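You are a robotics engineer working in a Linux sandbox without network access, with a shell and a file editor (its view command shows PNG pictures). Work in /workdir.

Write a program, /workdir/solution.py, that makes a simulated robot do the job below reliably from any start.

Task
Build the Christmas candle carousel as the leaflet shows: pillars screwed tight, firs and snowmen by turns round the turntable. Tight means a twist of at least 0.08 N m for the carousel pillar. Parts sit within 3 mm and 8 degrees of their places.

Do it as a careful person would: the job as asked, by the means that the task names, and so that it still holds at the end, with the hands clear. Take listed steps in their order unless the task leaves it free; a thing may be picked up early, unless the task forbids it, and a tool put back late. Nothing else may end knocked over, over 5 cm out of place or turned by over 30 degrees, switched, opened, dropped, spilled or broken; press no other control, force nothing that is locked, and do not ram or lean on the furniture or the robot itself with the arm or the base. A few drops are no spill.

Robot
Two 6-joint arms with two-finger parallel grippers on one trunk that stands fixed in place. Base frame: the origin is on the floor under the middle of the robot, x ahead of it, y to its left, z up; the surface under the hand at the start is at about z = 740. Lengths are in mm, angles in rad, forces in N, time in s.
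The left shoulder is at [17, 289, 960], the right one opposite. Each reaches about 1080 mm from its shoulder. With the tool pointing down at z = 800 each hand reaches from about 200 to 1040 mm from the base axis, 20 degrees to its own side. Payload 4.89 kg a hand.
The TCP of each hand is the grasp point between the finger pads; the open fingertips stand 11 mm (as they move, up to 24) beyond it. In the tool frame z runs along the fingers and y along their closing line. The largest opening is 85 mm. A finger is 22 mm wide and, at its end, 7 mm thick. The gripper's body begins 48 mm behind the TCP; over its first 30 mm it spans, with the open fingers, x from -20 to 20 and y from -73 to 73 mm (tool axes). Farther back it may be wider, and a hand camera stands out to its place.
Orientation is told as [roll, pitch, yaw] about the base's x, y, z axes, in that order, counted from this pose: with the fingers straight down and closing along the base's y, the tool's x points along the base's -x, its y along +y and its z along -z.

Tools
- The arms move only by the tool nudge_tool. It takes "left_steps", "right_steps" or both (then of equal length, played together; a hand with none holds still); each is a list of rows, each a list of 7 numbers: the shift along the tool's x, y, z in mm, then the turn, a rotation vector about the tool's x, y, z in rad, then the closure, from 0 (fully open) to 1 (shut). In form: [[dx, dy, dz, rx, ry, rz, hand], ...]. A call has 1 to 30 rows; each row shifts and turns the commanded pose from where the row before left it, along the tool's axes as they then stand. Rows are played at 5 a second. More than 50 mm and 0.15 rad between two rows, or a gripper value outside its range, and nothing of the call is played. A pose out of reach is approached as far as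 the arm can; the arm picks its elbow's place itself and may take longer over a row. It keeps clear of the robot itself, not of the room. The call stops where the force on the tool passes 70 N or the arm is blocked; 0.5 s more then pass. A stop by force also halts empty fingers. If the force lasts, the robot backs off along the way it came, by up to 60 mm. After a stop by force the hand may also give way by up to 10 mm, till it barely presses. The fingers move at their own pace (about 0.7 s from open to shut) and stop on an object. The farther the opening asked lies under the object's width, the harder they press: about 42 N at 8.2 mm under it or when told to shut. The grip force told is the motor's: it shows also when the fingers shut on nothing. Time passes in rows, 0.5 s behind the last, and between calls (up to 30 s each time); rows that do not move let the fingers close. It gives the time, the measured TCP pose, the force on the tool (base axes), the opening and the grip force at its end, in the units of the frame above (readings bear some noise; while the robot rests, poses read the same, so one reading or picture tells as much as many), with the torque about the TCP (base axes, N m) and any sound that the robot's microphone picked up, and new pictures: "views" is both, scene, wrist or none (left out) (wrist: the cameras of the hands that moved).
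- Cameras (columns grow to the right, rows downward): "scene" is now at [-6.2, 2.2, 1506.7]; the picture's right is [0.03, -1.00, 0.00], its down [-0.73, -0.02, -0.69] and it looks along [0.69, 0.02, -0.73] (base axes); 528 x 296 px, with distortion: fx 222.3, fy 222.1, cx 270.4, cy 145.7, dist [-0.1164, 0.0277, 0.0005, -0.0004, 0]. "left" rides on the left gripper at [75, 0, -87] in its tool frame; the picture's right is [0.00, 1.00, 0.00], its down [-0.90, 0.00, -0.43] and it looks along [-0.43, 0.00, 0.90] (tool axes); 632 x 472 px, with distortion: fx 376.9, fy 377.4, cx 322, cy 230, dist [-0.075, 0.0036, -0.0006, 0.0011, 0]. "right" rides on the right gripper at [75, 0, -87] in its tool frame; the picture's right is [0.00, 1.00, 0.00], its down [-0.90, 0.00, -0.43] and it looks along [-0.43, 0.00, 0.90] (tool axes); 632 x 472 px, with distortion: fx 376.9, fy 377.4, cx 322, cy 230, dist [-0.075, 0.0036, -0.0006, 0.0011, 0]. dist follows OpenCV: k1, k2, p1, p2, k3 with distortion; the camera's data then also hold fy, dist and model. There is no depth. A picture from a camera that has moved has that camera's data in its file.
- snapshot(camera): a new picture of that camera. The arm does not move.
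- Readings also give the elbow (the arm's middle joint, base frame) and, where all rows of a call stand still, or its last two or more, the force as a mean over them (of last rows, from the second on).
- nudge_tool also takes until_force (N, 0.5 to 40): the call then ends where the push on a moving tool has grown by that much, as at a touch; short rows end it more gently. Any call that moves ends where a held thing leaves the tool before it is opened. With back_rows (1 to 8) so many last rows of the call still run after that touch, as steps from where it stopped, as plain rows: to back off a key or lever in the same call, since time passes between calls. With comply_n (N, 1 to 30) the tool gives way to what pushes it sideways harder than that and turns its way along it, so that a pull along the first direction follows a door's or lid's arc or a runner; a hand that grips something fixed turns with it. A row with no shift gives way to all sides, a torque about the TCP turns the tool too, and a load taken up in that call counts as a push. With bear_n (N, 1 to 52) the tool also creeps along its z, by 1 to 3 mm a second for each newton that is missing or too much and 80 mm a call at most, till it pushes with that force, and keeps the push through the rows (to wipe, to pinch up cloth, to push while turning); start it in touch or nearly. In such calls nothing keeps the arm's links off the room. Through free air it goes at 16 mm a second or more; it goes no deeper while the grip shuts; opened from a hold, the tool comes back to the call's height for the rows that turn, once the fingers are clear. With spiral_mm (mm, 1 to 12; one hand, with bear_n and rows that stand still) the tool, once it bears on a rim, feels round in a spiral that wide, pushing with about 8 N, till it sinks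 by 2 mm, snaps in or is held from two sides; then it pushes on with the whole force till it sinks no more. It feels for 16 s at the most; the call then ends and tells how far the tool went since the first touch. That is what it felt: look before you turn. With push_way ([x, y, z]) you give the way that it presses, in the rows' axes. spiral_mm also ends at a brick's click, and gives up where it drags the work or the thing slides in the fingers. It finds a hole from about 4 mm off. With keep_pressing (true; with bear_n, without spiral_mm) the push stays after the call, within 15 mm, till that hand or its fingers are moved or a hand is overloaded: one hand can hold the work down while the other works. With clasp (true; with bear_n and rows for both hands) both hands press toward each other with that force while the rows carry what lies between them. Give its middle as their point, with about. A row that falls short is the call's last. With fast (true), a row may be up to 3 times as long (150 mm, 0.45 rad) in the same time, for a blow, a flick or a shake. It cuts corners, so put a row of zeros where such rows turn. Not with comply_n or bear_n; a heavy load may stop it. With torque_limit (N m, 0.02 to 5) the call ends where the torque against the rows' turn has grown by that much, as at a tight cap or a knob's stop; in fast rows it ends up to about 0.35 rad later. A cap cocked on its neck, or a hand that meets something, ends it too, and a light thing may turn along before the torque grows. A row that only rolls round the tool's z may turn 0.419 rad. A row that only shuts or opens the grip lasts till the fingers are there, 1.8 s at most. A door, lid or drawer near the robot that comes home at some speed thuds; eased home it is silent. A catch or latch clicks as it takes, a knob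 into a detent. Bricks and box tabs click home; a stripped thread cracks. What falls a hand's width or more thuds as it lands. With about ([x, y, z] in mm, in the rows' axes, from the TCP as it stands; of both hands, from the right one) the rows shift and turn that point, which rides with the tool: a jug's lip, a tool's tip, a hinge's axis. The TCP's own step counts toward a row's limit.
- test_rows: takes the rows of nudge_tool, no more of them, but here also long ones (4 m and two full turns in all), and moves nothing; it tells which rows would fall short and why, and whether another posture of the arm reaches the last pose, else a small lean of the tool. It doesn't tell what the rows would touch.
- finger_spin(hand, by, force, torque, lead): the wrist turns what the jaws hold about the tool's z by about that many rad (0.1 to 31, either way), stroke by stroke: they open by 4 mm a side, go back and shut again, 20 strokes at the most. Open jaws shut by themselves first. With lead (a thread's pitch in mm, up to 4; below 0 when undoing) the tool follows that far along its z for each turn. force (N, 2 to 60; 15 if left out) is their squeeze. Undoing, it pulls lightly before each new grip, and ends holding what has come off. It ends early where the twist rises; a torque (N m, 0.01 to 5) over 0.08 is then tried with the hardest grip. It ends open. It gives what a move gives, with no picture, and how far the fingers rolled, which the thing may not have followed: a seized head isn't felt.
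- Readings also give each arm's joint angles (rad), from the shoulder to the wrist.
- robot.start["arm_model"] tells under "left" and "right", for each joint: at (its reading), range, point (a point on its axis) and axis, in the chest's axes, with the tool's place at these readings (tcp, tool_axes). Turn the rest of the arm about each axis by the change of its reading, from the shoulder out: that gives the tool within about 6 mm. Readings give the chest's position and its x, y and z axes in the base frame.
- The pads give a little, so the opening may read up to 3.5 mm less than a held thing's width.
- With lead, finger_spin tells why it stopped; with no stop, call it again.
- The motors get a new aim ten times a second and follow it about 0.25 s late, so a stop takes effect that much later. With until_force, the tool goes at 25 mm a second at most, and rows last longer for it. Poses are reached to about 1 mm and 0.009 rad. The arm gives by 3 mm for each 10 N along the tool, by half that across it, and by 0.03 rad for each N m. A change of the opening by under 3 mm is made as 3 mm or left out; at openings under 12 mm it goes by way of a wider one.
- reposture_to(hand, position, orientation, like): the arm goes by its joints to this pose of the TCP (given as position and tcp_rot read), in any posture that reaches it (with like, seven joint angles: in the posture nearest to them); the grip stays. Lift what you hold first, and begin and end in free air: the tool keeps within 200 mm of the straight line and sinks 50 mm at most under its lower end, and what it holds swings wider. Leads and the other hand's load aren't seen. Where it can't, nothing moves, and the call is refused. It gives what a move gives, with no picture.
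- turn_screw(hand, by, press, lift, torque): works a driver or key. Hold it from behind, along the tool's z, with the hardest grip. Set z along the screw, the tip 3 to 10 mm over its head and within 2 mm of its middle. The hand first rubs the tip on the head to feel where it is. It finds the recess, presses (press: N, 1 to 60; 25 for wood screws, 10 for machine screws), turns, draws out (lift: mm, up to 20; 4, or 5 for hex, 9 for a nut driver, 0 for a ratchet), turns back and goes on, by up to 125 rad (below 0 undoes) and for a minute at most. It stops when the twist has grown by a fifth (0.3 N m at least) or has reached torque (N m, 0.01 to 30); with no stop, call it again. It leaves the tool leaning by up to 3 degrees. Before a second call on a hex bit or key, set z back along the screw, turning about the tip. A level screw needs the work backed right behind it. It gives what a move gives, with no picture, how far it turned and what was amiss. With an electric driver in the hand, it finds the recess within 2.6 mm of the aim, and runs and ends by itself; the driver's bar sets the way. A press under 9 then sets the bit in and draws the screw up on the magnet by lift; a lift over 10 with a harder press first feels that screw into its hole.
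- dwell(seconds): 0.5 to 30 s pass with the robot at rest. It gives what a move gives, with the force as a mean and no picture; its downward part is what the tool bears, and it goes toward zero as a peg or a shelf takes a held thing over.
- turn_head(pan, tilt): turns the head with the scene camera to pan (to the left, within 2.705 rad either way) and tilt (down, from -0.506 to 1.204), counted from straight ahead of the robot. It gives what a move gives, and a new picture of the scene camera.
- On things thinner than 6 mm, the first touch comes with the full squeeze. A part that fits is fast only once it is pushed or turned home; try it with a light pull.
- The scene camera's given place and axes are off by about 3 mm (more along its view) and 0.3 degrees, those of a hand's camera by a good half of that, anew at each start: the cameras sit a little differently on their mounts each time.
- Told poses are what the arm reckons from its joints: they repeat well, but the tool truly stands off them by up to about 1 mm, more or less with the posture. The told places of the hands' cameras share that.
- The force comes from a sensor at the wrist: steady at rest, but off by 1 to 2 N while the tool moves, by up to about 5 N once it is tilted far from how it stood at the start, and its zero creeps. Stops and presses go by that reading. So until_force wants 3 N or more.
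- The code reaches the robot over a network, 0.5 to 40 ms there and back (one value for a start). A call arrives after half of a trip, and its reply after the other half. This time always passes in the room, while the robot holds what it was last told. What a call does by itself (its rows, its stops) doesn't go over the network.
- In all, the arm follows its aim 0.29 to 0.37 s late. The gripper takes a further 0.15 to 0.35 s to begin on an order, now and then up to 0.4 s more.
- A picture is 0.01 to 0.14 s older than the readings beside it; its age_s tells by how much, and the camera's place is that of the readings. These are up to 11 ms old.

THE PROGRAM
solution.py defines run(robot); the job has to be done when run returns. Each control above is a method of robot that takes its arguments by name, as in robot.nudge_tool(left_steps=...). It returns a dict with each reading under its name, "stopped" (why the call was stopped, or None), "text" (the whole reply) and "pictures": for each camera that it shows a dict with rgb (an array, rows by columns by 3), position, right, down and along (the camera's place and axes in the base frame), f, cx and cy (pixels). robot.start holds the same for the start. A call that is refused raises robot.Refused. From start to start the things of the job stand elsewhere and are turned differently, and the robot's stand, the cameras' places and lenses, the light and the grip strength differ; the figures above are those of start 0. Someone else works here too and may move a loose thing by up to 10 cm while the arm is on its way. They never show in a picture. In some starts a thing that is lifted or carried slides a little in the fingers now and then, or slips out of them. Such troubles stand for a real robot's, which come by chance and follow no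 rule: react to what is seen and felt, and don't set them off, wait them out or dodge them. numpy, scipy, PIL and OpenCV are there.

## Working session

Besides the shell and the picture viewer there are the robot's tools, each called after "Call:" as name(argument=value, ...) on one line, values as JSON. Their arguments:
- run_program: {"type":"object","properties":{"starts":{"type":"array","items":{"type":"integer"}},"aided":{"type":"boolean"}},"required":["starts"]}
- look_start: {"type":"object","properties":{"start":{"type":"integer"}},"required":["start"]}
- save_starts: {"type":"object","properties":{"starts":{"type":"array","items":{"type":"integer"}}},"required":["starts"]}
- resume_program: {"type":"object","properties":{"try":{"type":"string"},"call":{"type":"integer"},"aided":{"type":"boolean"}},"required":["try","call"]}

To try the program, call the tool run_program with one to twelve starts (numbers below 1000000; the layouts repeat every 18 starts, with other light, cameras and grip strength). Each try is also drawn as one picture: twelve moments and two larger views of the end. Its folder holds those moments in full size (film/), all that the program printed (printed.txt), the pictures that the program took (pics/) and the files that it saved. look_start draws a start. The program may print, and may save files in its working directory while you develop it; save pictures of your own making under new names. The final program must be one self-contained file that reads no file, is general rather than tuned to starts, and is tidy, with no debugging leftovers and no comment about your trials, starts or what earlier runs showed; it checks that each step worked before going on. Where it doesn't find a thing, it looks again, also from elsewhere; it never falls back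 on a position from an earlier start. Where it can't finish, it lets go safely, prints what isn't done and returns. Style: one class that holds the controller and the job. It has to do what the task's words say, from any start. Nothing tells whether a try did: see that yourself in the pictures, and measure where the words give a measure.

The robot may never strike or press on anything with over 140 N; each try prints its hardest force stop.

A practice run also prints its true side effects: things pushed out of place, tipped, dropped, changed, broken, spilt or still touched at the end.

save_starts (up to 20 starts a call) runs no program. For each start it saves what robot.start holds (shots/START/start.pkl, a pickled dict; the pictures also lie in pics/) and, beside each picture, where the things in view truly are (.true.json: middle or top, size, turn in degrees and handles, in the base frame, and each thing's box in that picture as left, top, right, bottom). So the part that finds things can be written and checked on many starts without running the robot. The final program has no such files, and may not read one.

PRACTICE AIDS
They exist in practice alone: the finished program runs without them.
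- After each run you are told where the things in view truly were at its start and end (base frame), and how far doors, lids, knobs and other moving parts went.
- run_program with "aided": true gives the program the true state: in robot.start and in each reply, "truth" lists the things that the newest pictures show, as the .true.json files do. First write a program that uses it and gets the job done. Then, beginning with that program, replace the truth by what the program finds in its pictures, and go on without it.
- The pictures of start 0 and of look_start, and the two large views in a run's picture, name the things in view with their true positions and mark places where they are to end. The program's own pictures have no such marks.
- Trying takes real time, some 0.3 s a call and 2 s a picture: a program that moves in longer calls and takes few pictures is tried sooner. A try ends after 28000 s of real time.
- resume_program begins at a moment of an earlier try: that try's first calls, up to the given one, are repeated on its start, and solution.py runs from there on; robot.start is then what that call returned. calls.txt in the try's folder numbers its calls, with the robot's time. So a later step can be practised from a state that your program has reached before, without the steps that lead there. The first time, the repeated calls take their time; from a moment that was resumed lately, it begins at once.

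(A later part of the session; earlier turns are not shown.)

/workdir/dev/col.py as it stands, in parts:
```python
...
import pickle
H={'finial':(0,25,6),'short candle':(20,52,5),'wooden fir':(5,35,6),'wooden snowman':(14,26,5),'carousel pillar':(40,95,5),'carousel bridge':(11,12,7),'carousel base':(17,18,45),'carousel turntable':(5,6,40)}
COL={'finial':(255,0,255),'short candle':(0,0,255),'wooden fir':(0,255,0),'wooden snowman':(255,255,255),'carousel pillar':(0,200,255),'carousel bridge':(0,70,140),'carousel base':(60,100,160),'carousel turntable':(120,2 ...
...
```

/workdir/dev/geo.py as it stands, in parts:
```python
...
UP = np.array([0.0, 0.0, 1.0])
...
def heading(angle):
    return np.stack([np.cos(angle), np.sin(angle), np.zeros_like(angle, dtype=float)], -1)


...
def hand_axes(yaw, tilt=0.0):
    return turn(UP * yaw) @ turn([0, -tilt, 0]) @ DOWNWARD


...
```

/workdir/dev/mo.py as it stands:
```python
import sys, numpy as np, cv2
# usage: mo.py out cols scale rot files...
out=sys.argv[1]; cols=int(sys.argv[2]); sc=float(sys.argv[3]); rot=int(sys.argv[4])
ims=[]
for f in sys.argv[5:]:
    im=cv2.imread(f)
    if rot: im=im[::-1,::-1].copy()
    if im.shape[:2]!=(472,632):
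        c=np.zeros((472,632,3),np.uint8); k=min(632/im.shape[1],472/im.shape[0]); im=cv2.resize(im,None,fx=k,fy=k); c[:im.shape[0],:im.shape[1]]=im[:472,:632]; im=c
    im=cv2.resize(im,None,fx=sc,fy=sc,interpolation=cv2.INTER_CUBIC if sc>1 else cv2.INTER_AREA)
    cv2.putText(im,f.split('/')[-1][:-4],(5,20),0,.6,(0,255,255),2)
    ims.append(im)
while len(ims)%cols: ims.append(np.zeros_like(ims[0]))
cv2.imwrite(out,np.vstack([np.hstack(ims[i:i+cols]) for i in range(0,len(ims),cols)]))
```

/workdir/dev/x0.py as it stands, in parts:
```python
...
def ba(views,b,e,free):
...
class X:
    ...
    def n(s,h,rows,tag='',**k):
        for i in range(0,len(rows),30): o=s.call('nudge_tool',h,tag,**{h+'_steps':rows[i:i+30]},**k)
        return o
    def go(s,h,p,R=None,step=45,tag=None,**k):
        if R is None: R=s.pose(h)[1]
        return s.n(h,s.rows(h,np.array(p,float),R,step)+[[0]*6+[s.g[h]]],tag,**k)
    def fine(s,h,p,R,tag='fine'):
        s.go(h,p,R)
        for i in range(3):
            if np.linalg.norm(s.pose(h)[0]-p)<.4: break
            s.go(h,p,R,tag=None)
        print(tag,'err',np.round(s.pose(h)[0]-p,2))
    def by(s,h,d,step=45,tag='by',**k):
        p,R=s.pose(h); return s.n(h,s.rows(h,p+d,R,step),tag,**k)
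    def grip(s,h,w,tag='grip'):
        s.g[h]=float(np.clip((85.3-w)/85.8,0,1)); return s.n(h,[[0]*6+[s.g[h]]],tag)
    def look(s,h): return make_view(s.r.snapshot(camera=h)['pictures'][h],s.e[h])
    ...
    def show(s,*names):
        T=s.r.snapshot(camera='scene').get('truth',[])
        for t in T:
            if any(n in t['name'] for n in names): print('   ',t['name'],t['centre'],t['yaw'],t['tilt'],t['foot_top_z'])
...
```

```bash
cd /workdir
cat > dev/e6.py <<'E'
def run(robot):
    c=X(robot); L='left'; R='right'; V=hand_axes(0)
    c.e[L]=np.array([-.0557,-1.2238,-4.158,-.0008,-.0009,.0037]); c.e[R]=np.array([-.5035,-.8049,.8757,-.0001,.001,-.0031])
    c.last=robot.dwell(seconds=.5); c.g[L]=0
    c.go(R,[690,-65,1000],hand_axes(-.49))
    b=np.array([698.8,-67,np.radians(-118),770.6]); b,_=ba([c.look(R)],b,c.e[R],False); B=np.r_[b[:2],0]
    off=np.array([-.4,-1.07,0]); hd=b[2]+np.pi/2
    def pick(h,xy,z,A,reach,w,wo,lift=1050):
        P=np.r_[xy,740+z]+off-reach*A[:,2]
        c.go(h,np.r_[P[:2],lift],A); c.grip(h,wo,None); c.go(h,P+UP*60,A); c.look(h); c.fine(h,P,A); c.grip(h,w); c.go(h,np.r_[P[:2],lift],A)
    def put(h,xy,z0,z,A,reach,depth,wo,name,lift=1050,f=5,push=3):
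        P=np.r_[xy[:2],z0+z]-reach*A[:,2]
        c.go(h,np.r_[P[:2],lift],A); c.fine(h,P,A); c.look(h)
        c.by(h,-UP*depth,step=1,until_force=f); c.show(name)
        for i in range(push): c.by(h,-UP*2,step=1); 
        c.show(name); c.grip(h,wo); c.go(h,np.r_[P[:2],lift],A); c.show(name)
    # turntable: yaw 59 -> cups facing hd
    A=hand_axes(np.radians(59-90),.2)
    pick(R,[820,-277],172,A,5,0,25,1120)
    put(R,B,776,172,hand_axes(hd,.2),5,20,25,'turntable',1120,push=1)
    c.go(R,B+UP*900-heading(hd)*60,hand_axes(hd,.3)); c.look(R); c.go(R,B+UP*1050-heading(hd)*60)
    # fir
    A=hand_axes(-.3,.5)
    pick(R,[639,-362],23,A,18,0,40,960)
    c.go(R,B-heading(hd)*100+UP*960,A)
    put(R,B-heading(hd)*30,780,23,hand_axes(hd,.5),18,18,34,'fir',880)
    c.look(R)
    c.go(R,B-heading(hd)*60+UP*1000)
    c.go(R,B+UP*1000,hand_axes(hd+.8)); c.grip(R,25,None); c.fine(R,B+UP*945,hand_axes(hd+.8)); c.grip(R,0)
    c.n(R,[[0,0,0,0,0,np.pi/16,1]]*8); c.grip(R,25); c.by(R,UP*60); c.show('turntable','fir')
    c.go(R,B-heading(hd)*100+UP*1000,A)
    A=hand_axes(.1,.5)
    pick(R,[665,-312],23,A,18,0,40,960)
    c.go(R,B-heading(hd)*100+UP*960,A)
    put(R,B-heading(hd)*30,780,23,hand_axes(hd,.5),18,18,32,'snowman',880)
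    c.look(R); c.go(R,B-heading(hd)*100+UP*1000)
E
cat dev/geo.py dev/x0.py dev/e6.py > solution.py
```

```text
(no output)
```

Call:
resume_program(try="runs/008_start0", call=225, aided=true)

```text
start 0: the program ran to its end; ended at 463 s after 87 calls; force stops 0; side effects: none; picture: runs/009_start0/film.png
truly, at the start (base frame, mm): carousel base middle [713.0, -68.0, 755.0], turned -105.0 degrees; finial middle [849.0, 279.0, 754.0], turned -177.0 degrees; finial middle [870.0, -87.0, 754.0], turned 179.0 degrees; carousel turntable middle [820.0, -277.0, 835.0], turned 59.0 degrees; wooden fir middle [658.0, -225.0, 768.0], turned 178.0 degrees; wooden snowman middle [540.0, 68.0, 767.0], turned -154.0 degrees; wooden fir middle [639.0, -362.0, 768.0], turned -145.0 degrees; wooden snowman middle [665.0, -312.0, 767.0], turned -125.0 degrees; carousel bridge middle [560.0, -93.0, 746.0], turned -81.0 degrees; fan wheel middle [647.0, 215.0, 760.0], turned -32.0 degrees; short candle middle [612.0, -253.0, 771.0], turned 57.0 degrees; short candle middle [483.0, -312.0, 771.0], turned -29.0 degrees; short candle middle [545.0, -300.0, 775.0], turned -90.0 degrees; short candle middle [566.0, -406.0, 771.0], turned 83.0 degrees; carousel pillar middle [819.0, 122.0, 814.0], turned -89.0 degrees; carousel pillar middle [867.0, 177.0, 814.0], turned -54.0 degrees
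truly, at the end (base frame, mm): carousel base middle [699.0, -66.0, 755.0], turned -118.0 degrees; finial middle [870.0, -87.0, 754.0], turned 179.0 degrees; carousel turntable middle [699.0, -66.0, 856.0], turned -27.0 degrees; wooden fir middle [658.0, -225.0, 768.0], turned 178.0 degrees; wooden snowman middle [540.0, 68.0, 767.0], turned -154.0 degrees; wooden fir middle [714.0, -38.0, 794.0], turned 116.0 degrees; wooden snowman middle [671.0, -51.0, 793.0], turned -158.0 degrees; carousel bridge middle [560.0, -93.0, 746.0], turned -81.0 degrees; fan wheel middle [647.0, 215.0, 760.0], turned -32.0 degrees; short candle middle [612.0, -253.0, 771.0], turned 57.0 degrees; short candle middle [483.0, -312.0, 771.0], turned -29.0 degrees; short candle middle [545.0, -300.0, 775.0], turned -90.0 degrees; short candle middle [566.0, -406.0, 771.0], turned 83.0 degrees; carousel pillar middle [730.0, -8.0, 833.0], turned -102.0 degrees; carousel pillar middle [668.0, -124.0, 833.0], turned -14.0 degrees; card holder middle [545.0, -280.0, 749.0], turned -90.0 degrees
03.9] [-0.002, -0.504, -0.499] F[-0.5, -1.4, 7.7] T[-0.03, -0.06, -0.01] w23.8 g41.5 
by t416.5 r [663.5, -47.0, 803.9] [0.002, -0.508, -0.499] F[-0.9, -0.3, 11.6] T[-0.03, -0.05, 0.0] w23.8 g41.7 
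    wooden fir [658.0, -225.0, 768.0] 178.0 0 [740.0, 796.0]
    wooden fir [671.0, -51.0, 793.0] -155.0 0 [765.0, 821.0]
grip t418.2 r [663.4, -46.9, 804.0] [0.002, -0.508, -0.499] F[1.0, -0.8, -0.1] T[0.07, 0.07, 0.01] w34.6 g0.0 
    wooden fir [658.0, -225.0, 768.0] 178.0 0 [740.0, 796.0]
    wooden fir [671.0, -51.0, 794.0] -155.0 0 [766.0, 822.0]
fine err [ 0.39 -0.03  0.  ]
grip t426.9 r [698.6, -66.5, 945.0] [0.002, -0.005, 0.305] F[0.4, 0.5, -0.5] T[-0.1, 0.05, -0.02] w4.7 g38.9 
nudge_tool t429.2 r [698.5, -66.3, 945.0] [0.002, -0.002, -1.267] F[0.2, 0.2, 0.0] T[-0.01, 0.0, 0.0] w4.7 g38.8 
grip t430.7 r [698.5, -66.3, 945.0] [0.002, -0.002, -1.267] F[0.2, 0.1, -0.3] T[-0.03, 0.01, -0.01] w24.8 g0.1 
by t431.7 r [698.6, -66.3, 1004.8] [0.004, -0.002, -1.267] F[-0.2, -0.1, 0.0] T[-0.02, -0.05, -0.04] w24.8 g0.0 
    carousel turntable [699.0, -66.0, 856.0] -28.0 0 [761.0, 951.0]
    wooden fir [658.0, -225.0, 768.0] 178.0 0 [740.0, 796.0]
    wooden fir [714.0, -38.0, 794.0] 115.0 0 [766.0, 822.0]
fine err [ 0.39 -0.47  0.2 ]
grip t445.3 r [656.4, -314.4, 779.0] [-0.007, -0.496, 0.108] F[1.3, 0.0, 0.0] T[-0.01, 0.11, -0.01] w21.6 g41.8 
fine err [-0.03 -0.19  0.  ]
by t455.5 r [663.4, -47.7, 810.2] [-0.004, -0.497, -0.489] F[0.6, 0.9, 0.5] T[-0.07, 0.05, -0.05] w21.6 g41.7 ["stopped in row 12 (right hand): the force on the tool changed by as much as was asked; the commanded pose now lies on the row's line, as far along as the tool got"]
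    wooden snowman [540.0, 68.0, 767.0] -154.0 0 [740.0, 794.0]
    wooden snowman [672.0, -52.0, 798.0] -159.0 0 [771.0, 825.0]
by t456.6 r [663.6, -47.3, 810.1] [-0.004, -0.497, -0.489] F[-2.2, 0.4, 3.8] T[0.04, 0.1, -0.02] w21.6 g42.2 
by t457.6 r [663.2, -47.4, 809.4] [-0.002, -0.499, -0.49] F[-4.0, 1.2, 7.5] T[0.02, 0.04, -0.02] w21.6 g41.4 
by t458.7 r [662.9, -47.1, 809.0] [-0.002, -0.501, -0.49] F[-4.6, 1.0, 9.7] T[-0.03, 0.04, -0.05] w21.6 g42.1 
    wooden snowman [540.0, 68.0, 767.0] -154.0 0 [740.0, 794.0]
    wooden snowman [671.0, -52.0, 797.0] -159.0 0 [770.0, 824.0]
grip t460.1 r [662.7, -47.0, 808.9] [-0.003, -0.497, -0.489] F[0.4, 0.1, -0.1] T[-0.02, -0.01, -0.05] w32.0 g0.1 
    wooden snowman [540.0, 68.0, 767.0] -154.0 0 [740.0, 794.0]
    wooden snowman [671.0, -51.0, 793.0] -158.0 0 [766.0, 820.0]
```

```bash
cd /workdir; cat runs/009*/printed.txt | cut -c1-150 | head -40; tail -1 runs/009*/calls.txt;  cd runs/009*/pics; python3 /workdir/dev/mo.py /workdir/dev/o.png 3 .8 1 $(ls *t.png | tail -9)
```

```text
BA [ 6.982135e+02 -6.647260e+01 -2.066100e+00  7.709614e+02 -5.035000e-01
 -8.049000e-01  8.757000e-01 -1.000000e-04  1.000000e-03 -3.100000e-03] 0.2 160
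fine err [-0.35 -0.04 -0.  ]
grip t366.4 r [818.4, -277.7, 916.7] [0.0, -0.197, -0.541] F[0.2, 0.4, -0.2] T[-0.05, 0.0, -0.02] w4.7 g38.8 
fine err [ 0.26  0.2  -0.1 ]
by t378.6 r [697.5, -65.5, 937.6] [-0.005, -0.199, -0.499] F[1.0, -0.5, 1.0] T[0.2, 0.03, 0.01] w4.7 g38.9 ["stopped in row 20 (right hand): the force
    carousel turntable [699.0, -66.0, 856.0] 61.0 0 [761.0, 951.0]
by t379.6 r [697.1, -65.5, 937.7] [-0.003, -0.204, -0.499] F[1.3, 0.2, 3.9] T[0.04, -0.1, 0.0] w4.7 g38.5 
    carousel turntable [698.0, -66.0, 856.0] 61.0 0 [761.0, 951.0]
grip t381.3 r [697.3, -65.4, 937.7] [-0.003, -0.203, -0.499] F[0.4, 0.0, 0.0] T[-0.02, 0.04, -0.01] w24.8 g0.1 
    carousel turntable [699.0, -66.0, 856.0] 61.0 0 [761.0, 951.0]
fine err [-0.36 -0.08  0.2 ]
grip t398.5 r [630.0, -360.6, 779.1] [-0.005, -0.506, -0.297] F[1.1, 0.2, -0.4] T[-0.06, 0.05, -0.06] w23.8 g41.4 
fine err [-0.03  0.41  0.6 ]
by t413.1 r [663.5, -47.2, 804.1] [0.001, -0.502, -0.499] F[0.8, -0.1, -0.1] T[-0.02, -0.03, -0.01] w23.8 g41.7 ["stopped in row 18 (right hand): the 
    wooden fir [658.0, -225.0, 768.0] 178.0 0 [740.0, 796.0]
    wooden fir [671.0, -51.0, 793.0] -155.0 0 [765.0, 821.0]
by t414.4 r [663.6, -47.1, 804.0] [0.002, -0.503, -0.497] F[0.7, 0.9, 4.0] T[0.06, 0.0, 0.01] w23.8 g41.8 
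by t415.4 r [663.6, -46.9, 803.9] [-0.002, -0.504, -0.499] F[-0.5, -1.4, 7.7] T[-0.03, -0.06, -0.01] w23.8 g41.5 
by t416.5 r [663.5, -47.0, 803.9] [0.002, -0.508, -0.499] F[-0.9, -0.3, 11.6] T[-0.03, -0.05, 0.0] w23.8 g41.7 
    wooden fir [658.0, -225.0, 768.0] 178.0 0 [740.0, 796.0]
    wooden fir [671.0, -51.0, 793.0] -155.0 0 [765.0, 821.0]
grip t418.2 r [663.4, -46.9, 804.0] [0.002, -0.508, -0.499] F[1.0, -0.8, -0.1] T[0.07, 0.07, 0.01] w34.6 g0.0 
    wooden fir [658.0, -225.0, 768.0] 178.0 0 [740.0, 796.0]
    wooden fir [671.0, -51.0, 794.0] -155.0 0 [766.0, 822.0]
fine err [ 0.39 -0.03  0.  ]
grip t426.9 r [698.6, -66.5, 945.0] [0.002, -0.005, 0.305] F[0.4, 0.5, -0.5] T[-0.1, 0.05, -0.02] w4.7 g38.9 
nudge_tool t429.2 r [698.5, -66.3, 945.0] [0.002, -0.002, -1.267] F[0.2, 0.2, 0.0] T[-0.01, 0.0, 0.0] w4.7 g38.8 
grip t430.7 r [698.5, -66.3, 945.0] [0.002, -0.002, -1.267] F[0.2, 0.1, -0.3] T[-0.03, 0.01, -0.01] w24.8 g0.1 
by t431.7 r [698.6, -66.3, 1004.8] [0.004, -0.002, -1.267] F[-0.2, -0.1, 0.0] T[-0.02, -0.05, -0.04] w24.8 g0.0 
    carousel turntable [699.0, -66.0, 856.0] -28.0 0 [761.0, 951.0]
    wooden fir [658.0, -225.0, 768.0] 178.0 0 [740.0, 796.0]
    wooden fir [714.0, -38.0, 794.0] 115.0 0 [766.0, 822.0]
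fine err [ 0.39 -0.47  0.2 ]
grip t445.3 r [656.4, -314.4, 779.0] [-0.007, -0.496, 0.108] F[1.3, 0.0, 0.0] T[-0.01, 0.11, -0.01] w21.6 g41.8 
fine err [-0.03 -0.19  0.  ]
by t455.5 r [663.4, -47.7, 810.2] [-0.004, -0.497, -0.489] F[0.6, 0.9, 0.5] T[-0.07, 0.05, -0.05] w21.6 g41.7 ["stopped in row 12 (right hand): the fo
    wooden snowman [540.0, 68.0, 767.0] -154.0 0 [740.0, 794.0]
    wooden snowman [672.0, -52.0, 798.0] -159.0 0 [771.0, 825.0]
by t456.6 r [663.6, -47.3, 810.1] [-0.004, -0.497, -0.489] F[-2.2, 0.4, 3.8] T[0.04, 0.1, -0.02] w21.6 g42.2 
312 463.1 s nudge_tool
```

View /workdir/dev/o.png

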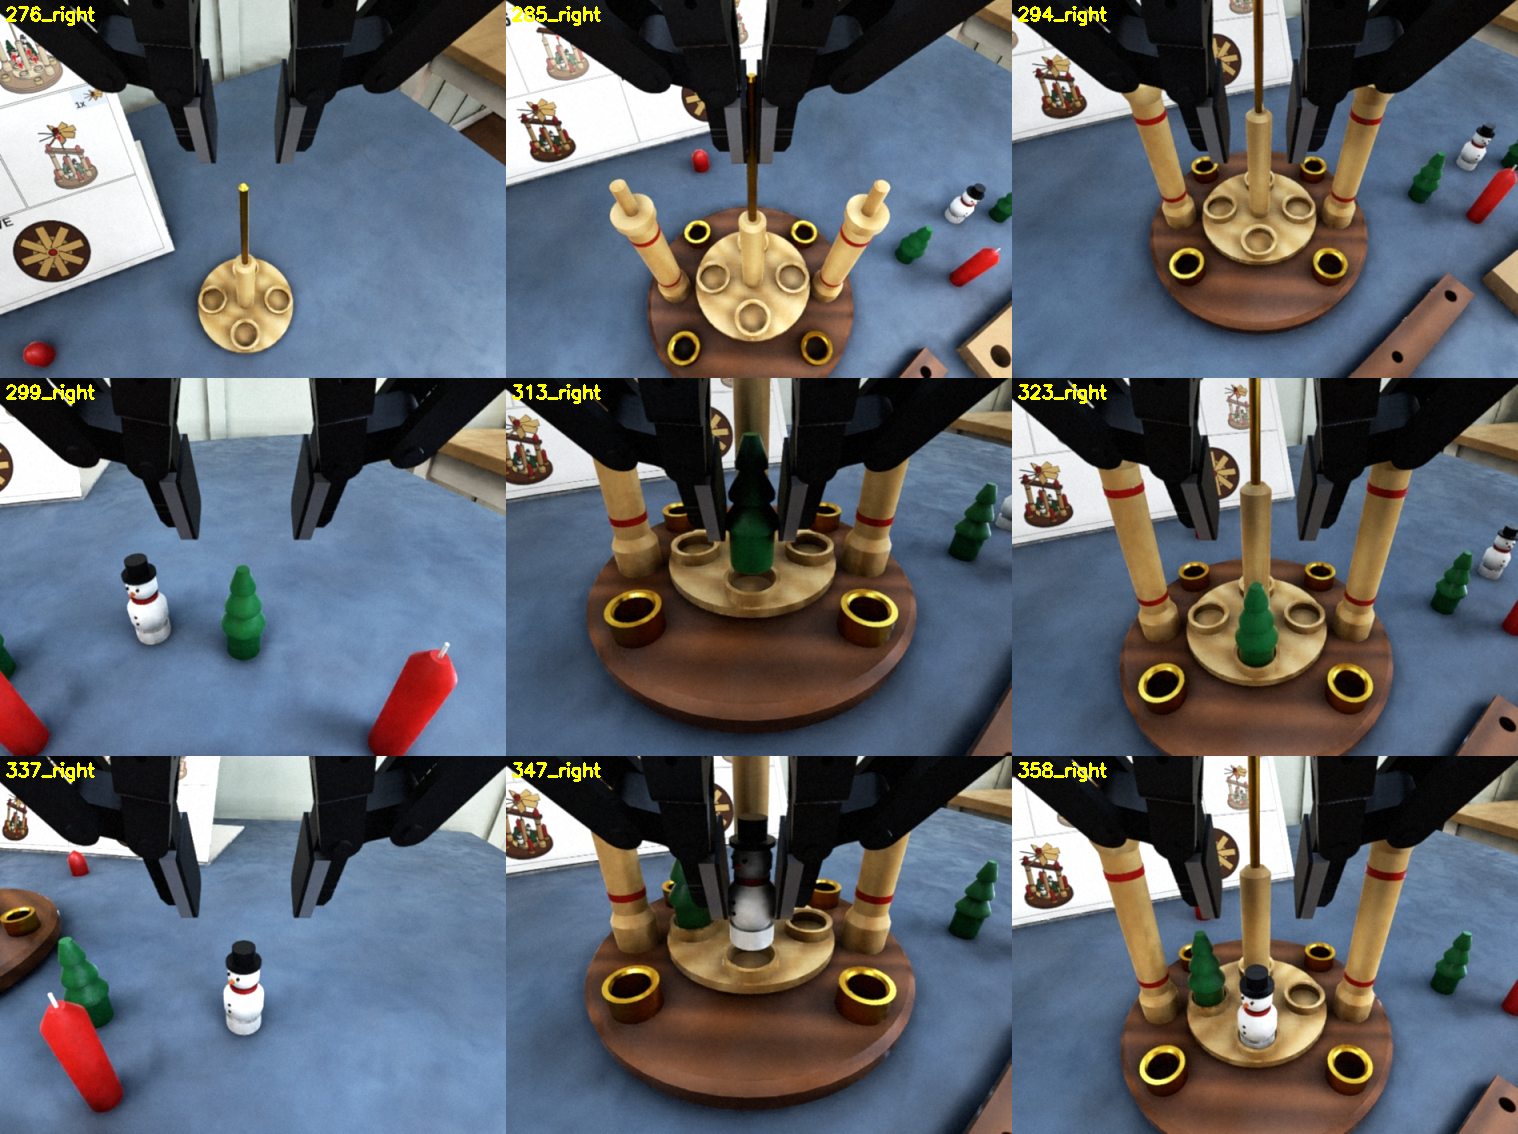

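```bash
cd /workdir
cat > dev/e7.py <<'E'
def run(robot):
    c=X(robot); L='left'; R='right'; V=hand_axes(0)
    c.e[L]=np.array([-.0557,-1.2238,-4.158,-.0008,-.0009,.0037]); c.e[R]=np.array([-.5035,-.8049,.8757,-.0001,.001,-.0031])
    c.last=robot.dwell(seconds=.5); c.g[L]=0; c.g[R]=.6
    b=np.array([698.2,-66.47,-2.066,770.9]); b,_=ba([c.look(R)],b,c.e[R],False); B=np.r_[b[:2],0]
    off=np.array([-.4,-1.07,0]); hd=b[2]+np.pi/2
    def pick(h,xy,z,A,reach,w,wo,lift=1050):
        P=np.r_[xy,740+z]+off-reach*A[:,2]
        c.go(h,np.r_[P[:2],lift],A); c.grip(h,wo,None); c.go(h,P+UP*60,A); c.look(h); c.fine(h,P,A); c.grip(h,w); c.go(h,np.r_[P[:2],lift],A)
    def put(h,xy,z0,z,A,reach,depth,wo,name,lift=1050,f=5,push=3):
        P=np.r_[xy[:2],z0+z]-reach*A[:,2]
        c.go(h,np.r_[P[:2],lift],A); c.fine(h,P,A); c.look(h)
        c.by(h,-UP*depth,step=1,until_force=f); c.show(name)
        for i in range(push): c.by(h,-UP*2,step=1); 
        c.show(name); c.by(h,UP*(2*push+2),step=1,tag='pull'); c.by(h,UP*2,step=1,tag='pull'); c.by(h,-UP*15,step=1,until_force=12);
        c.grip(h,wo); c.go(h,np.r_[P[:2],lift],A); c.show(name)
    A=hand_axes(0,0)
    pick(R,[566,-406],40,A,10,0,36,1000)
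    put(R,B+72*heading(hd+.75*np.pi),776,40,hand_axes(hd),10,22,30,'candle',1000,push=5)
    yb=np.radians(-81)
    A=hand_axes(yb,.0)
    pick(R,np.array([560,-93])-30*heading(yb)[:2],6,A,19,0,45,1050)
    A=hand_axes(b[2]+np.pi)
    put(R,B-30*heading(b[2]+np.pi),956,6,A,19,76,45,'bridge',1050,push=3)
    A=hand_axes(0,0.2)
    pick(R,[870,-87],10,A,18,0,40,1050)
    put(R,B+66*heading(b[2]),912,10,hand_axes(hd,.2),18,20,36,'finial',1050,push=7)
    c.go(R,[600,-300,1050],V)
    A=hand_axes(-.3,.2)
    pick(L,[647,215],30,A,18,0,44,1080)
    put(L,B+[.2,.3,0],956,30,hand_axes(hd,.2),18,35,40,'fan',1080,push=5)
    c.look(L)
E
cat dev/geo.py dev/x0.py dev/e7.py > solution.py
```

```text
(no output)
```

Call:
resume_program(try="runs/009_start0", call=312, aided=true)

```text
start 0: the program ran to its end; ended at 629 s after 125 calls; force stops 0; side effects: none; picture: runs/010_start0/film.png
truly, at the start (base frame, mm): carousel base middle [713.0, -68.0, 755.0], turned -105.0 degrees; finial middle [849.0, 279.0, 754.0], turned -177.0 degrees; finial middle [870.0, -87.0, 754.0], turned 179.0 degrees; carousel turntable middle [820.0, -277.0, 835.0], turned 59.0 degrees; wooden fir middle [658.0, -225.0, 768.0], turned 178.0 degrees; wooden snowman middle [540.0, 68.0, 767.0], turned -154.0 degrees; wooden fir middle [639.0, -362.0, 768.0], turned -145.0 degrees; wooden snowman middle [665.0, -312.0, 767.0], turned -125.0 degrees; carousel bridge middle [560.0, -93.0, 746.0], turned -81.0 degrees; fan wheel middle [647.0, 215.0, 760.0], turned -32.0 degrees; short candle middle [612.0, -253.0, 771.0], turned 57.0 degrees; short candle middle [483.0, -312.0, 771.0], turned -29.0 degrees; short candle middle [545.0, -300.0, 775.0], turned -90.0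 degrees; short candle middle [566.0, -406.0, 771.0], turned 83.0 degrees; carousel pillar middle [819.0, 122.0, 814.0], turned -89.0 degrees; carousel pillar middle [867.0, 177.0, 814.0], turned -54.0 degrees
truly, at the end (base frame, mm): carousel base middle [699.0, -66.0, 755.0], turned -119.0 degrees; finial middle [667.0, -124.0, 910.0], turned 150.0 degrees; carousel turntable middle [699.0, -67.0, 856.0], turned -28.0 degrees; wooden fir middle [658.0, -225.0, 768.0], turned 178.0 degrees; wooden snowman middle [540.0, 68.0, 767.0], turned -154.0 degrees; wooden fir middle [714.0, -38.0, 794.0], turned 115.0 degrees; wooden snowman middle [671.0, -52.0, 793.0], turned -158.0 degrees; carousel bridge middle [699.0, -67.0, 889.0], turned 62.0 degrees; fan wheel middle [699.0, -67.0, 951.0], turned -43.0 degrees; short candle middle [612.0, -253.0, 771.0], turned 57.0 degrees; short candle middle [483.0, -312.0, 771.0], turned -29.0 degrees; short candle middle [545.0, -300.0, 775.0], turned -90.0 degrees; short candle middle [679.0, 3.0, 789.0], turned 47.0 degrees; carousel pillar middle [730.0, -8.0, 833.0], turned -102.0 degrees; carousel pillar middle [667.0, -124.0, 833.0], turned -14.0 degrees; card holder middle [545.0, -280.0, 749.0], turned -90.0 degrees
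2.0 
by t580.7 r [663.4, -122.5, 921.0] [0.001, -0.2, -0.503] F[0.7, -0.1, 1.0] T[0.03, 0.07, -0.01] w19.4 g42.3 ["stopped in row 12 (right hand): the force on the tool changed by as much as was asked; the commanded pose now lies on the row's line, as far along as the tool got"]
grip t582.0 r [663.4, -122.5, 920.9] [0.001, -0.2, -0.503] F[0.9, 0.1, -0.1] T[0.0, 0.09, -0.02] w36.4 g0.1 
    finial [667.0, -124.0, 910.0] 150.0 0 [895.0, 924.0]
fine err [0.62 0.51 0.46]
grip t596.8 l [643.9, 215.0, 787.7] [-0.006, -0.199, -0.3] F[-0.1, -0.1, 0.8] T[-0.02, 0.0, 0.0] w21.6 g41.6 
fine err [-0.19 -0.14 -0.54]
by t612.2 l [695.4, -65.3, 978.8] [0.002, -0.199, -0.496] F[0.3, 0.3, 1.6] T[-0.03, 0.03, -0.02] w21.6 g42.0 ["stopped in row 29 (left hand): the force on the tool changed by as much as was asked; the commanded pose now lies on the row's line, as far along as the tool got"]
by t613.7 l [695.5, -65.4, 978.8] [0.002, -0.199, -0.496] F[0.0, -0.3, 2.1] T[0.06, 0.0, 0.0] w21.6 g42.3 ["stopped in row 5 (left hand): the force on the tool changed by as much as was asked; the commanded pose now lies on the row's line, as far along as the tool got"]
    fan wheel [699.0, -67.0, 951.0] -44.0 0 [930.0, 972.0]
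by t614.8 l [694.9, -65.6, 978.8] [0.002, -0.203, -0.496] F[-0.2, 0.1, 4.8] T[0.0, -0.06, 0.0] w21.6 g41.9 
by t615.8 l [695.3, -65.8, 978.7] [0.002, -0.204, -0.496] F[-0.3, 0.1, 8.1] T[0.01, -0.07, 0.01] w21.6 g41.9 
by t616.9 l [695.1, -65.4, 978.7] [0.002, -0.208, -0.496] F[-0.1, -0.2, 11.6] T[0.06, -0.07, 0.0] w21.6 g42.3 
by t618.0 l [695.7, -65.8, 978.6] [0.002, -0.209, -0.496] F[-0.3, 0.3, 14.8] T[0.0, -0.06, 0.0] w21.6 g41.7 
by t619.0 l [696.0, -65.5, 978.5] [0.001, -0.212, -0.496] F[-0.2, 0.5, 18.4] T[-0.02, -0.02, -0.02] w21.6 g42.2 
    fan wheel [699.0, -67.0, 951.0] -44.0 1 [929.0, 972.0]
pull t622.1 l [695.3, -65.3, 980.5] [0.002, -0.199, -0.495] F[-0.4, 0.5, 0.0] T[-0.07, -0.04, -0.02] w21.6 g41.3 
pull t623.1 l [695.3, -65.2, 982.8] [0.002, -0.199, -0.495] F[-0.5, -0.3, 0.0] T[0.04, -0.06, 0.01] w21.6 g41.6 
by t626.2 l [695.7, -65.2, 978.7] [0.002, -0.208, -0.496] F[-0.5, -0.4, 2.1] T[0.08, -0.04, 0.01] w21.6 g42.0 ["stopped in row 13 (left hand): the force on the tool changed by as much as was asked; the commanded pose now lies on the row's line, as far along as the tool got"]
grip t627.4 l [694.7, -65.0, 978.8] [-0.004, -0.201, -0.494] F[-0.2, -0.1, 0.4] T[0.02, -0.01, 0.0] w40.3 g0.0 
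    fan wheel [699.0, -67.0, 951.0] -43.0 0 [931.0, 971.0]
```

```bash
cd /workdir; cat runs/010*/printed.txt | cut -c1-130 | grep -v -e '\[612' -e '\[483' -e '\[545' -e '\[849' | sed 's/ T\[[^]]*\]//' | head -72; tail -1 runs/010*/calls.txt;  cd runs/010*/pics; python3 /workdir/dev/mo.py /workdir/dev/o.png 3 .8 1 $(ls *t.png | tail -9)
```

```text
BA [ 6.980315e+02 -6.686610e+01 -2.067500e+00  7.707156e+02 -5.035000e-01
 -8.049000e-01  8.757000e-01 -1.000000e-04  1.000000e-03 -3.100000e-03] 0.25 153
fine err [-0.3  -0.03  0.5 ]
grip t475.3 r [565.2, -406.2, 790.7] [-0.002, 0.0, 0.003] F[0.2, 0.0, -0.3] w15.5 g41.9 
fine err [0.37 0.45 0.1 ]
by t486.9 r [677.8, 3.0, 823.3] [0.003, -0.007, -0.49] F[-0.1, -0.4, 0.9] w15.5 g41.7 ["stopped in row 7 (ri
    short candle [678.0, 3.0, 804.0] 54.0 1 [773.0, 835.0]
by t488.0 r [678.2, 3.0, 823.0] [0.007, -0.012, -0.49] F[-0.1, 0.1, 3.1] w15.5 g41.8 
by t489.1 r [678.3, 2.8, 822.6] [0.009, -0.015, -0.49] F[1.3, -0.5, 8.3] w15.5 g41.6 
by t490.1 r [678.8, 2.7, 822.2] [0.01, -0.022, -0.491] F[1.4, -0.9, 10.2] w15.5 g42.0 
by t491.2 r [679.0, 2.5, 822.3] [0.012, -0.026, -0.49] F[3.1, -0.5, 12.3] w15.5 g41.7 
by t492.2 r [679.9, 2.8, 821.5] [0.016, -0.031, -0.492] F[1.5, -1.5, 15.9] w15.5 g42.0 
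    short candle [681.0, 3.0, 802.0] 54.0 2 [771.0, 834.0]
pull t495.3 r [677.7, 2.6, 824.4] [0.0, -0.005, -0.492] F[0.7, 0.6, -0.8] w15.5 g41.4 
pull t496.4 r [677.6, 2.5, 826.9] [0.002, -0.005, -0.492] F[0.5, 0.2, -0.2] w15.5 g41.6 
by t499.4 r [678.5, 2.5, 822.6] [0.007, -0.018, -0.492] F[0.0, 0.1, 1.0] w15.5 g42.1 ["stopped in row 12 (ri
grip t500.6 r [677.5, 2.7, 823.0] [0.004, -0.012, -0.492] F[0.4, -0.1, 1.7] w30.2 g0.1 
    short candle [678.0, 3.0, 789.0] 48.0 0 [758.0, 820.0]
fine err [-0.31 -0.16  0.3 ]
grip t513.5 r [555.0, -64.6, 765.3] [-0.003, 0.009, -1.414] F[0.4, -0.5, -0.6] w24.1 g42.3 
fine err [-0.24  0.04  0.4 ]
by t527.1 r [683.8, -92.8, 975.7] [0.0, -0.007, 1.082] F[0.3, -0.8, 0.6] w24.1 g42.2 ["stopped in row 9 (righ
by t528.6 r [683.3, -92.4, 975.4] [-0.002, -0.014, 1.082] F[0.2, 0.5, 0.4] w24.1 g42.0 ["stopped in row 5 (r
by t530.0 r [683.7, -92.5, 975.6] [0.0, -0.007, 1.084] F[0.8, 0.3, 0.2] w24.1 g41.6 ["stopped in row 5 (right
    carousel bridge [697.0, -67.0, 957.0] 62.0 1 [950.0, 964.0]
by t531.1 r [683.3, -93.1, 975.4] [-0.002, -0.012, 1.084] F[0.6, 0.3, 3.7] w24.1 g41.5 
by t532.1 r [683.7, -92.7, 975.2] [-0.003, -0.017, 1.084] F[0.1, -0.1, 7.6] w24.1 g41.7 
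by t533.2 r [683.5, -93.0, 975.0] [-0.005, -0.021, 1.084] F[0.3, 0.5, 11.6] w24.1 g41.8 
    carousel bridge [697.0, -67.0, 957.0] 62.0 2 [948.0, 965.0]
pull t535.4 r [683.1, -92.8, 977.8] [0.0, -0.007, 1.084] F[0.6, 0.9, -1.0] w24.1 g41.9 
pull t536.5 r [683.1, -92.5, 979.8] [0.0, -0.007, 1.084] F[0.9, 0.9, 0.0] w24.1 g41.2 
by t540.1 r [683.2, -92.5, 964.8] [0.0, -0.007, 1.084] F[0.3, 0.4, -0.5] w24.1 g41.8 
grip t541.4 r [683.2, -92.5, 964.8] [0.0, -0.007, 1.075] F[0.8, 0.2, 0.2] w44.6 g0.1 
    carousel bridge [699.0, -66.0, 889.0] 62.0 0 [883.0, 895.0]
fine err [-0.22 -0.63 -0.44]
grip t553.9 r [865.8, -88.7, 767.2] [-0.002, -0.201, 0.004] F[-0.2, 0.0, -0.9] w19.4 g41.2 
fine err [ 0.26  0.09 -0.14]
by t565.4 r [663.9, -122.7, 922.3] [0.002, -0.201, -0.502] F[1.8, 0.4, 0.7] w19.4 g41.7 ["stopped in row 20 (
    finial [667.0, -124.0, 910.0] 150.0 0 [895.0, 924.0]
by t566.4 r [664.0, -122.7, 922.2] [0.002, -0.203, -0.502] F[1.3, -0.1, 4.0] w19.4 g41.2 
by t567.5 r [664.2, -122.7, 922.2] [0.0, -0.201, -0.502] F[0.4, -0.3, 8.1] w19.4 g41.6 
by t568.5 r [663.8, -122.6, 922.2] [0.002, -0.203, -0.502] F[1.5, -0.7, 12.3] w19.4 g42.1 
by t569.6 r [664.2, -122.8, 922.1] [0.004, -0.201, -0.502] F[-0.5, 0.5, 16.1] w19.4 g41.4 
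by t570.6 r [664.0, -122.5, 922.1] [0.004, -0.204, -0.503] F[0.1, -1.3, 20.3] w19.4 g41.5 
by t571.7 r [664.1, -122.7, 921.9] [0.005, -0.206, -0.503] F[-0.3, -0.4, 24.0] w19.4 g41.4 
by t572.8 r [664.2, -122.6, 920.8] [0.003, -0.208, -0.503] F[-0.2, 0.1, 25.5] w19.4 g42.0 
    finial [668.0, -124.0, 909.0] 150.0 0 [895.0, 924.0]
pull t576.6 r [663.4, -122.9, 924.3] [0.0, -0.196, -0.501] F[0.6, -0.4, -1.3] w19.4 g42.1 
pull t577.7 r [663.4, -122.5, 926.3] [0.0, -0.196, -0.501] F[0.4, 0.6, -0.6] w19.4 g42.0 
by t580.7 r [663.4, -122.5, 921.0] [0.001, -0.2, -0.503] F[0.7, -0.1, 1.0] w19.4 g42.3 ["stopped in row 12 (r
grip t582.0 r [663.4, -122.5, 920.9] [0.001, -0.2, -0.503] F[0.9, 0.1, -0.1] w36.4 g0.1 
    finial [667.0, -124.0, 910.0] 150.0 0 [895.0, 924.0]
fine err [0.62 0.51 0.46]
grip t596.8 l [643.9, 215.0, 787.7] [-0.006, -0.199, -0.3] F[-0.1, -0.1, 0.8] w21.6 g41.6 
fine err [-0.19 -0.14 -0.54]
by t612.2 l [695.4, -65.3, 978.8] [0.002, -0.199, -0.496] F[0.3, 0.3, 1.6] w21.6 g42.0 ["stopped in row 29 (
by t613.7 l [695.5, -65.4, 978.8] [0.002, -0.199, -0.496] F[0.0, -0.3, 2.1] w21.6 g42.3 ["stopped in row 5 (left
    fan wheel [699.0, -67.0, 951.0] -44.0 0 [930.0, 972.0]
by t614.8 l [694.9, -65.6, 978.8] [0.002, -0.203, -0.496] F[-0.2, 0.1, 4.8] w21.6 g41.9 
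by t615.8 l [695.3, -65.8, 978.7] [0.002, -0.204, -0.496] F[-0.3, 0.1, 8.1] w21.6 g41.9 
by t616.9 l [695.1, -65.4, 978.7] [0.002, -0.208, -0.496] F[-0.1, -0.2, 11.6] w21.6 g42.3 
by t618.0 l [695.7, -65.8, 978.6] [0.002, -0.209, -0.496] F[-0.3, 0.3, 14.8] w21.6 g41.7 
by t619.0 l [696.0, -65.5, 978.5] [0.001, -0.212, -0.496] F[-0.2, 0.5, 18.4] w21.6 g42.2 
    fan wheel [699.0, -67.0, 951.0] -44.0 1 [929.0, 972.0]
pull t622.1 l [695.3, -65.3, 980.5] [0.002, -0.199, -0.495] F[-0.4, 0.5, 0.0] w21.6 g41.3 
pull t623.1 l [695.3, -65.2, 982.8] [0.002, -0.199, -0.495] F[-0.5, -0.3, 0.0] w21.6 g41.6 
by t626.2 l [695.7, -65.2, 978.7] [0.002, -0.208, -0.496] F[-0.5, -0.4, 2.1] w21.6 g42.0 ["stopped in row 13 
grip t627.4 l [694.7, -65.0, 978.8] [-0.004, -0.201, -0.494] F[-0.2, -0.1, 0.4] w40.3 g0.0 
    fan wheel [699.0, -67.0, 951.0] -43.0 0 [931.0, 971.0]
437 628.9 s snapshot
```

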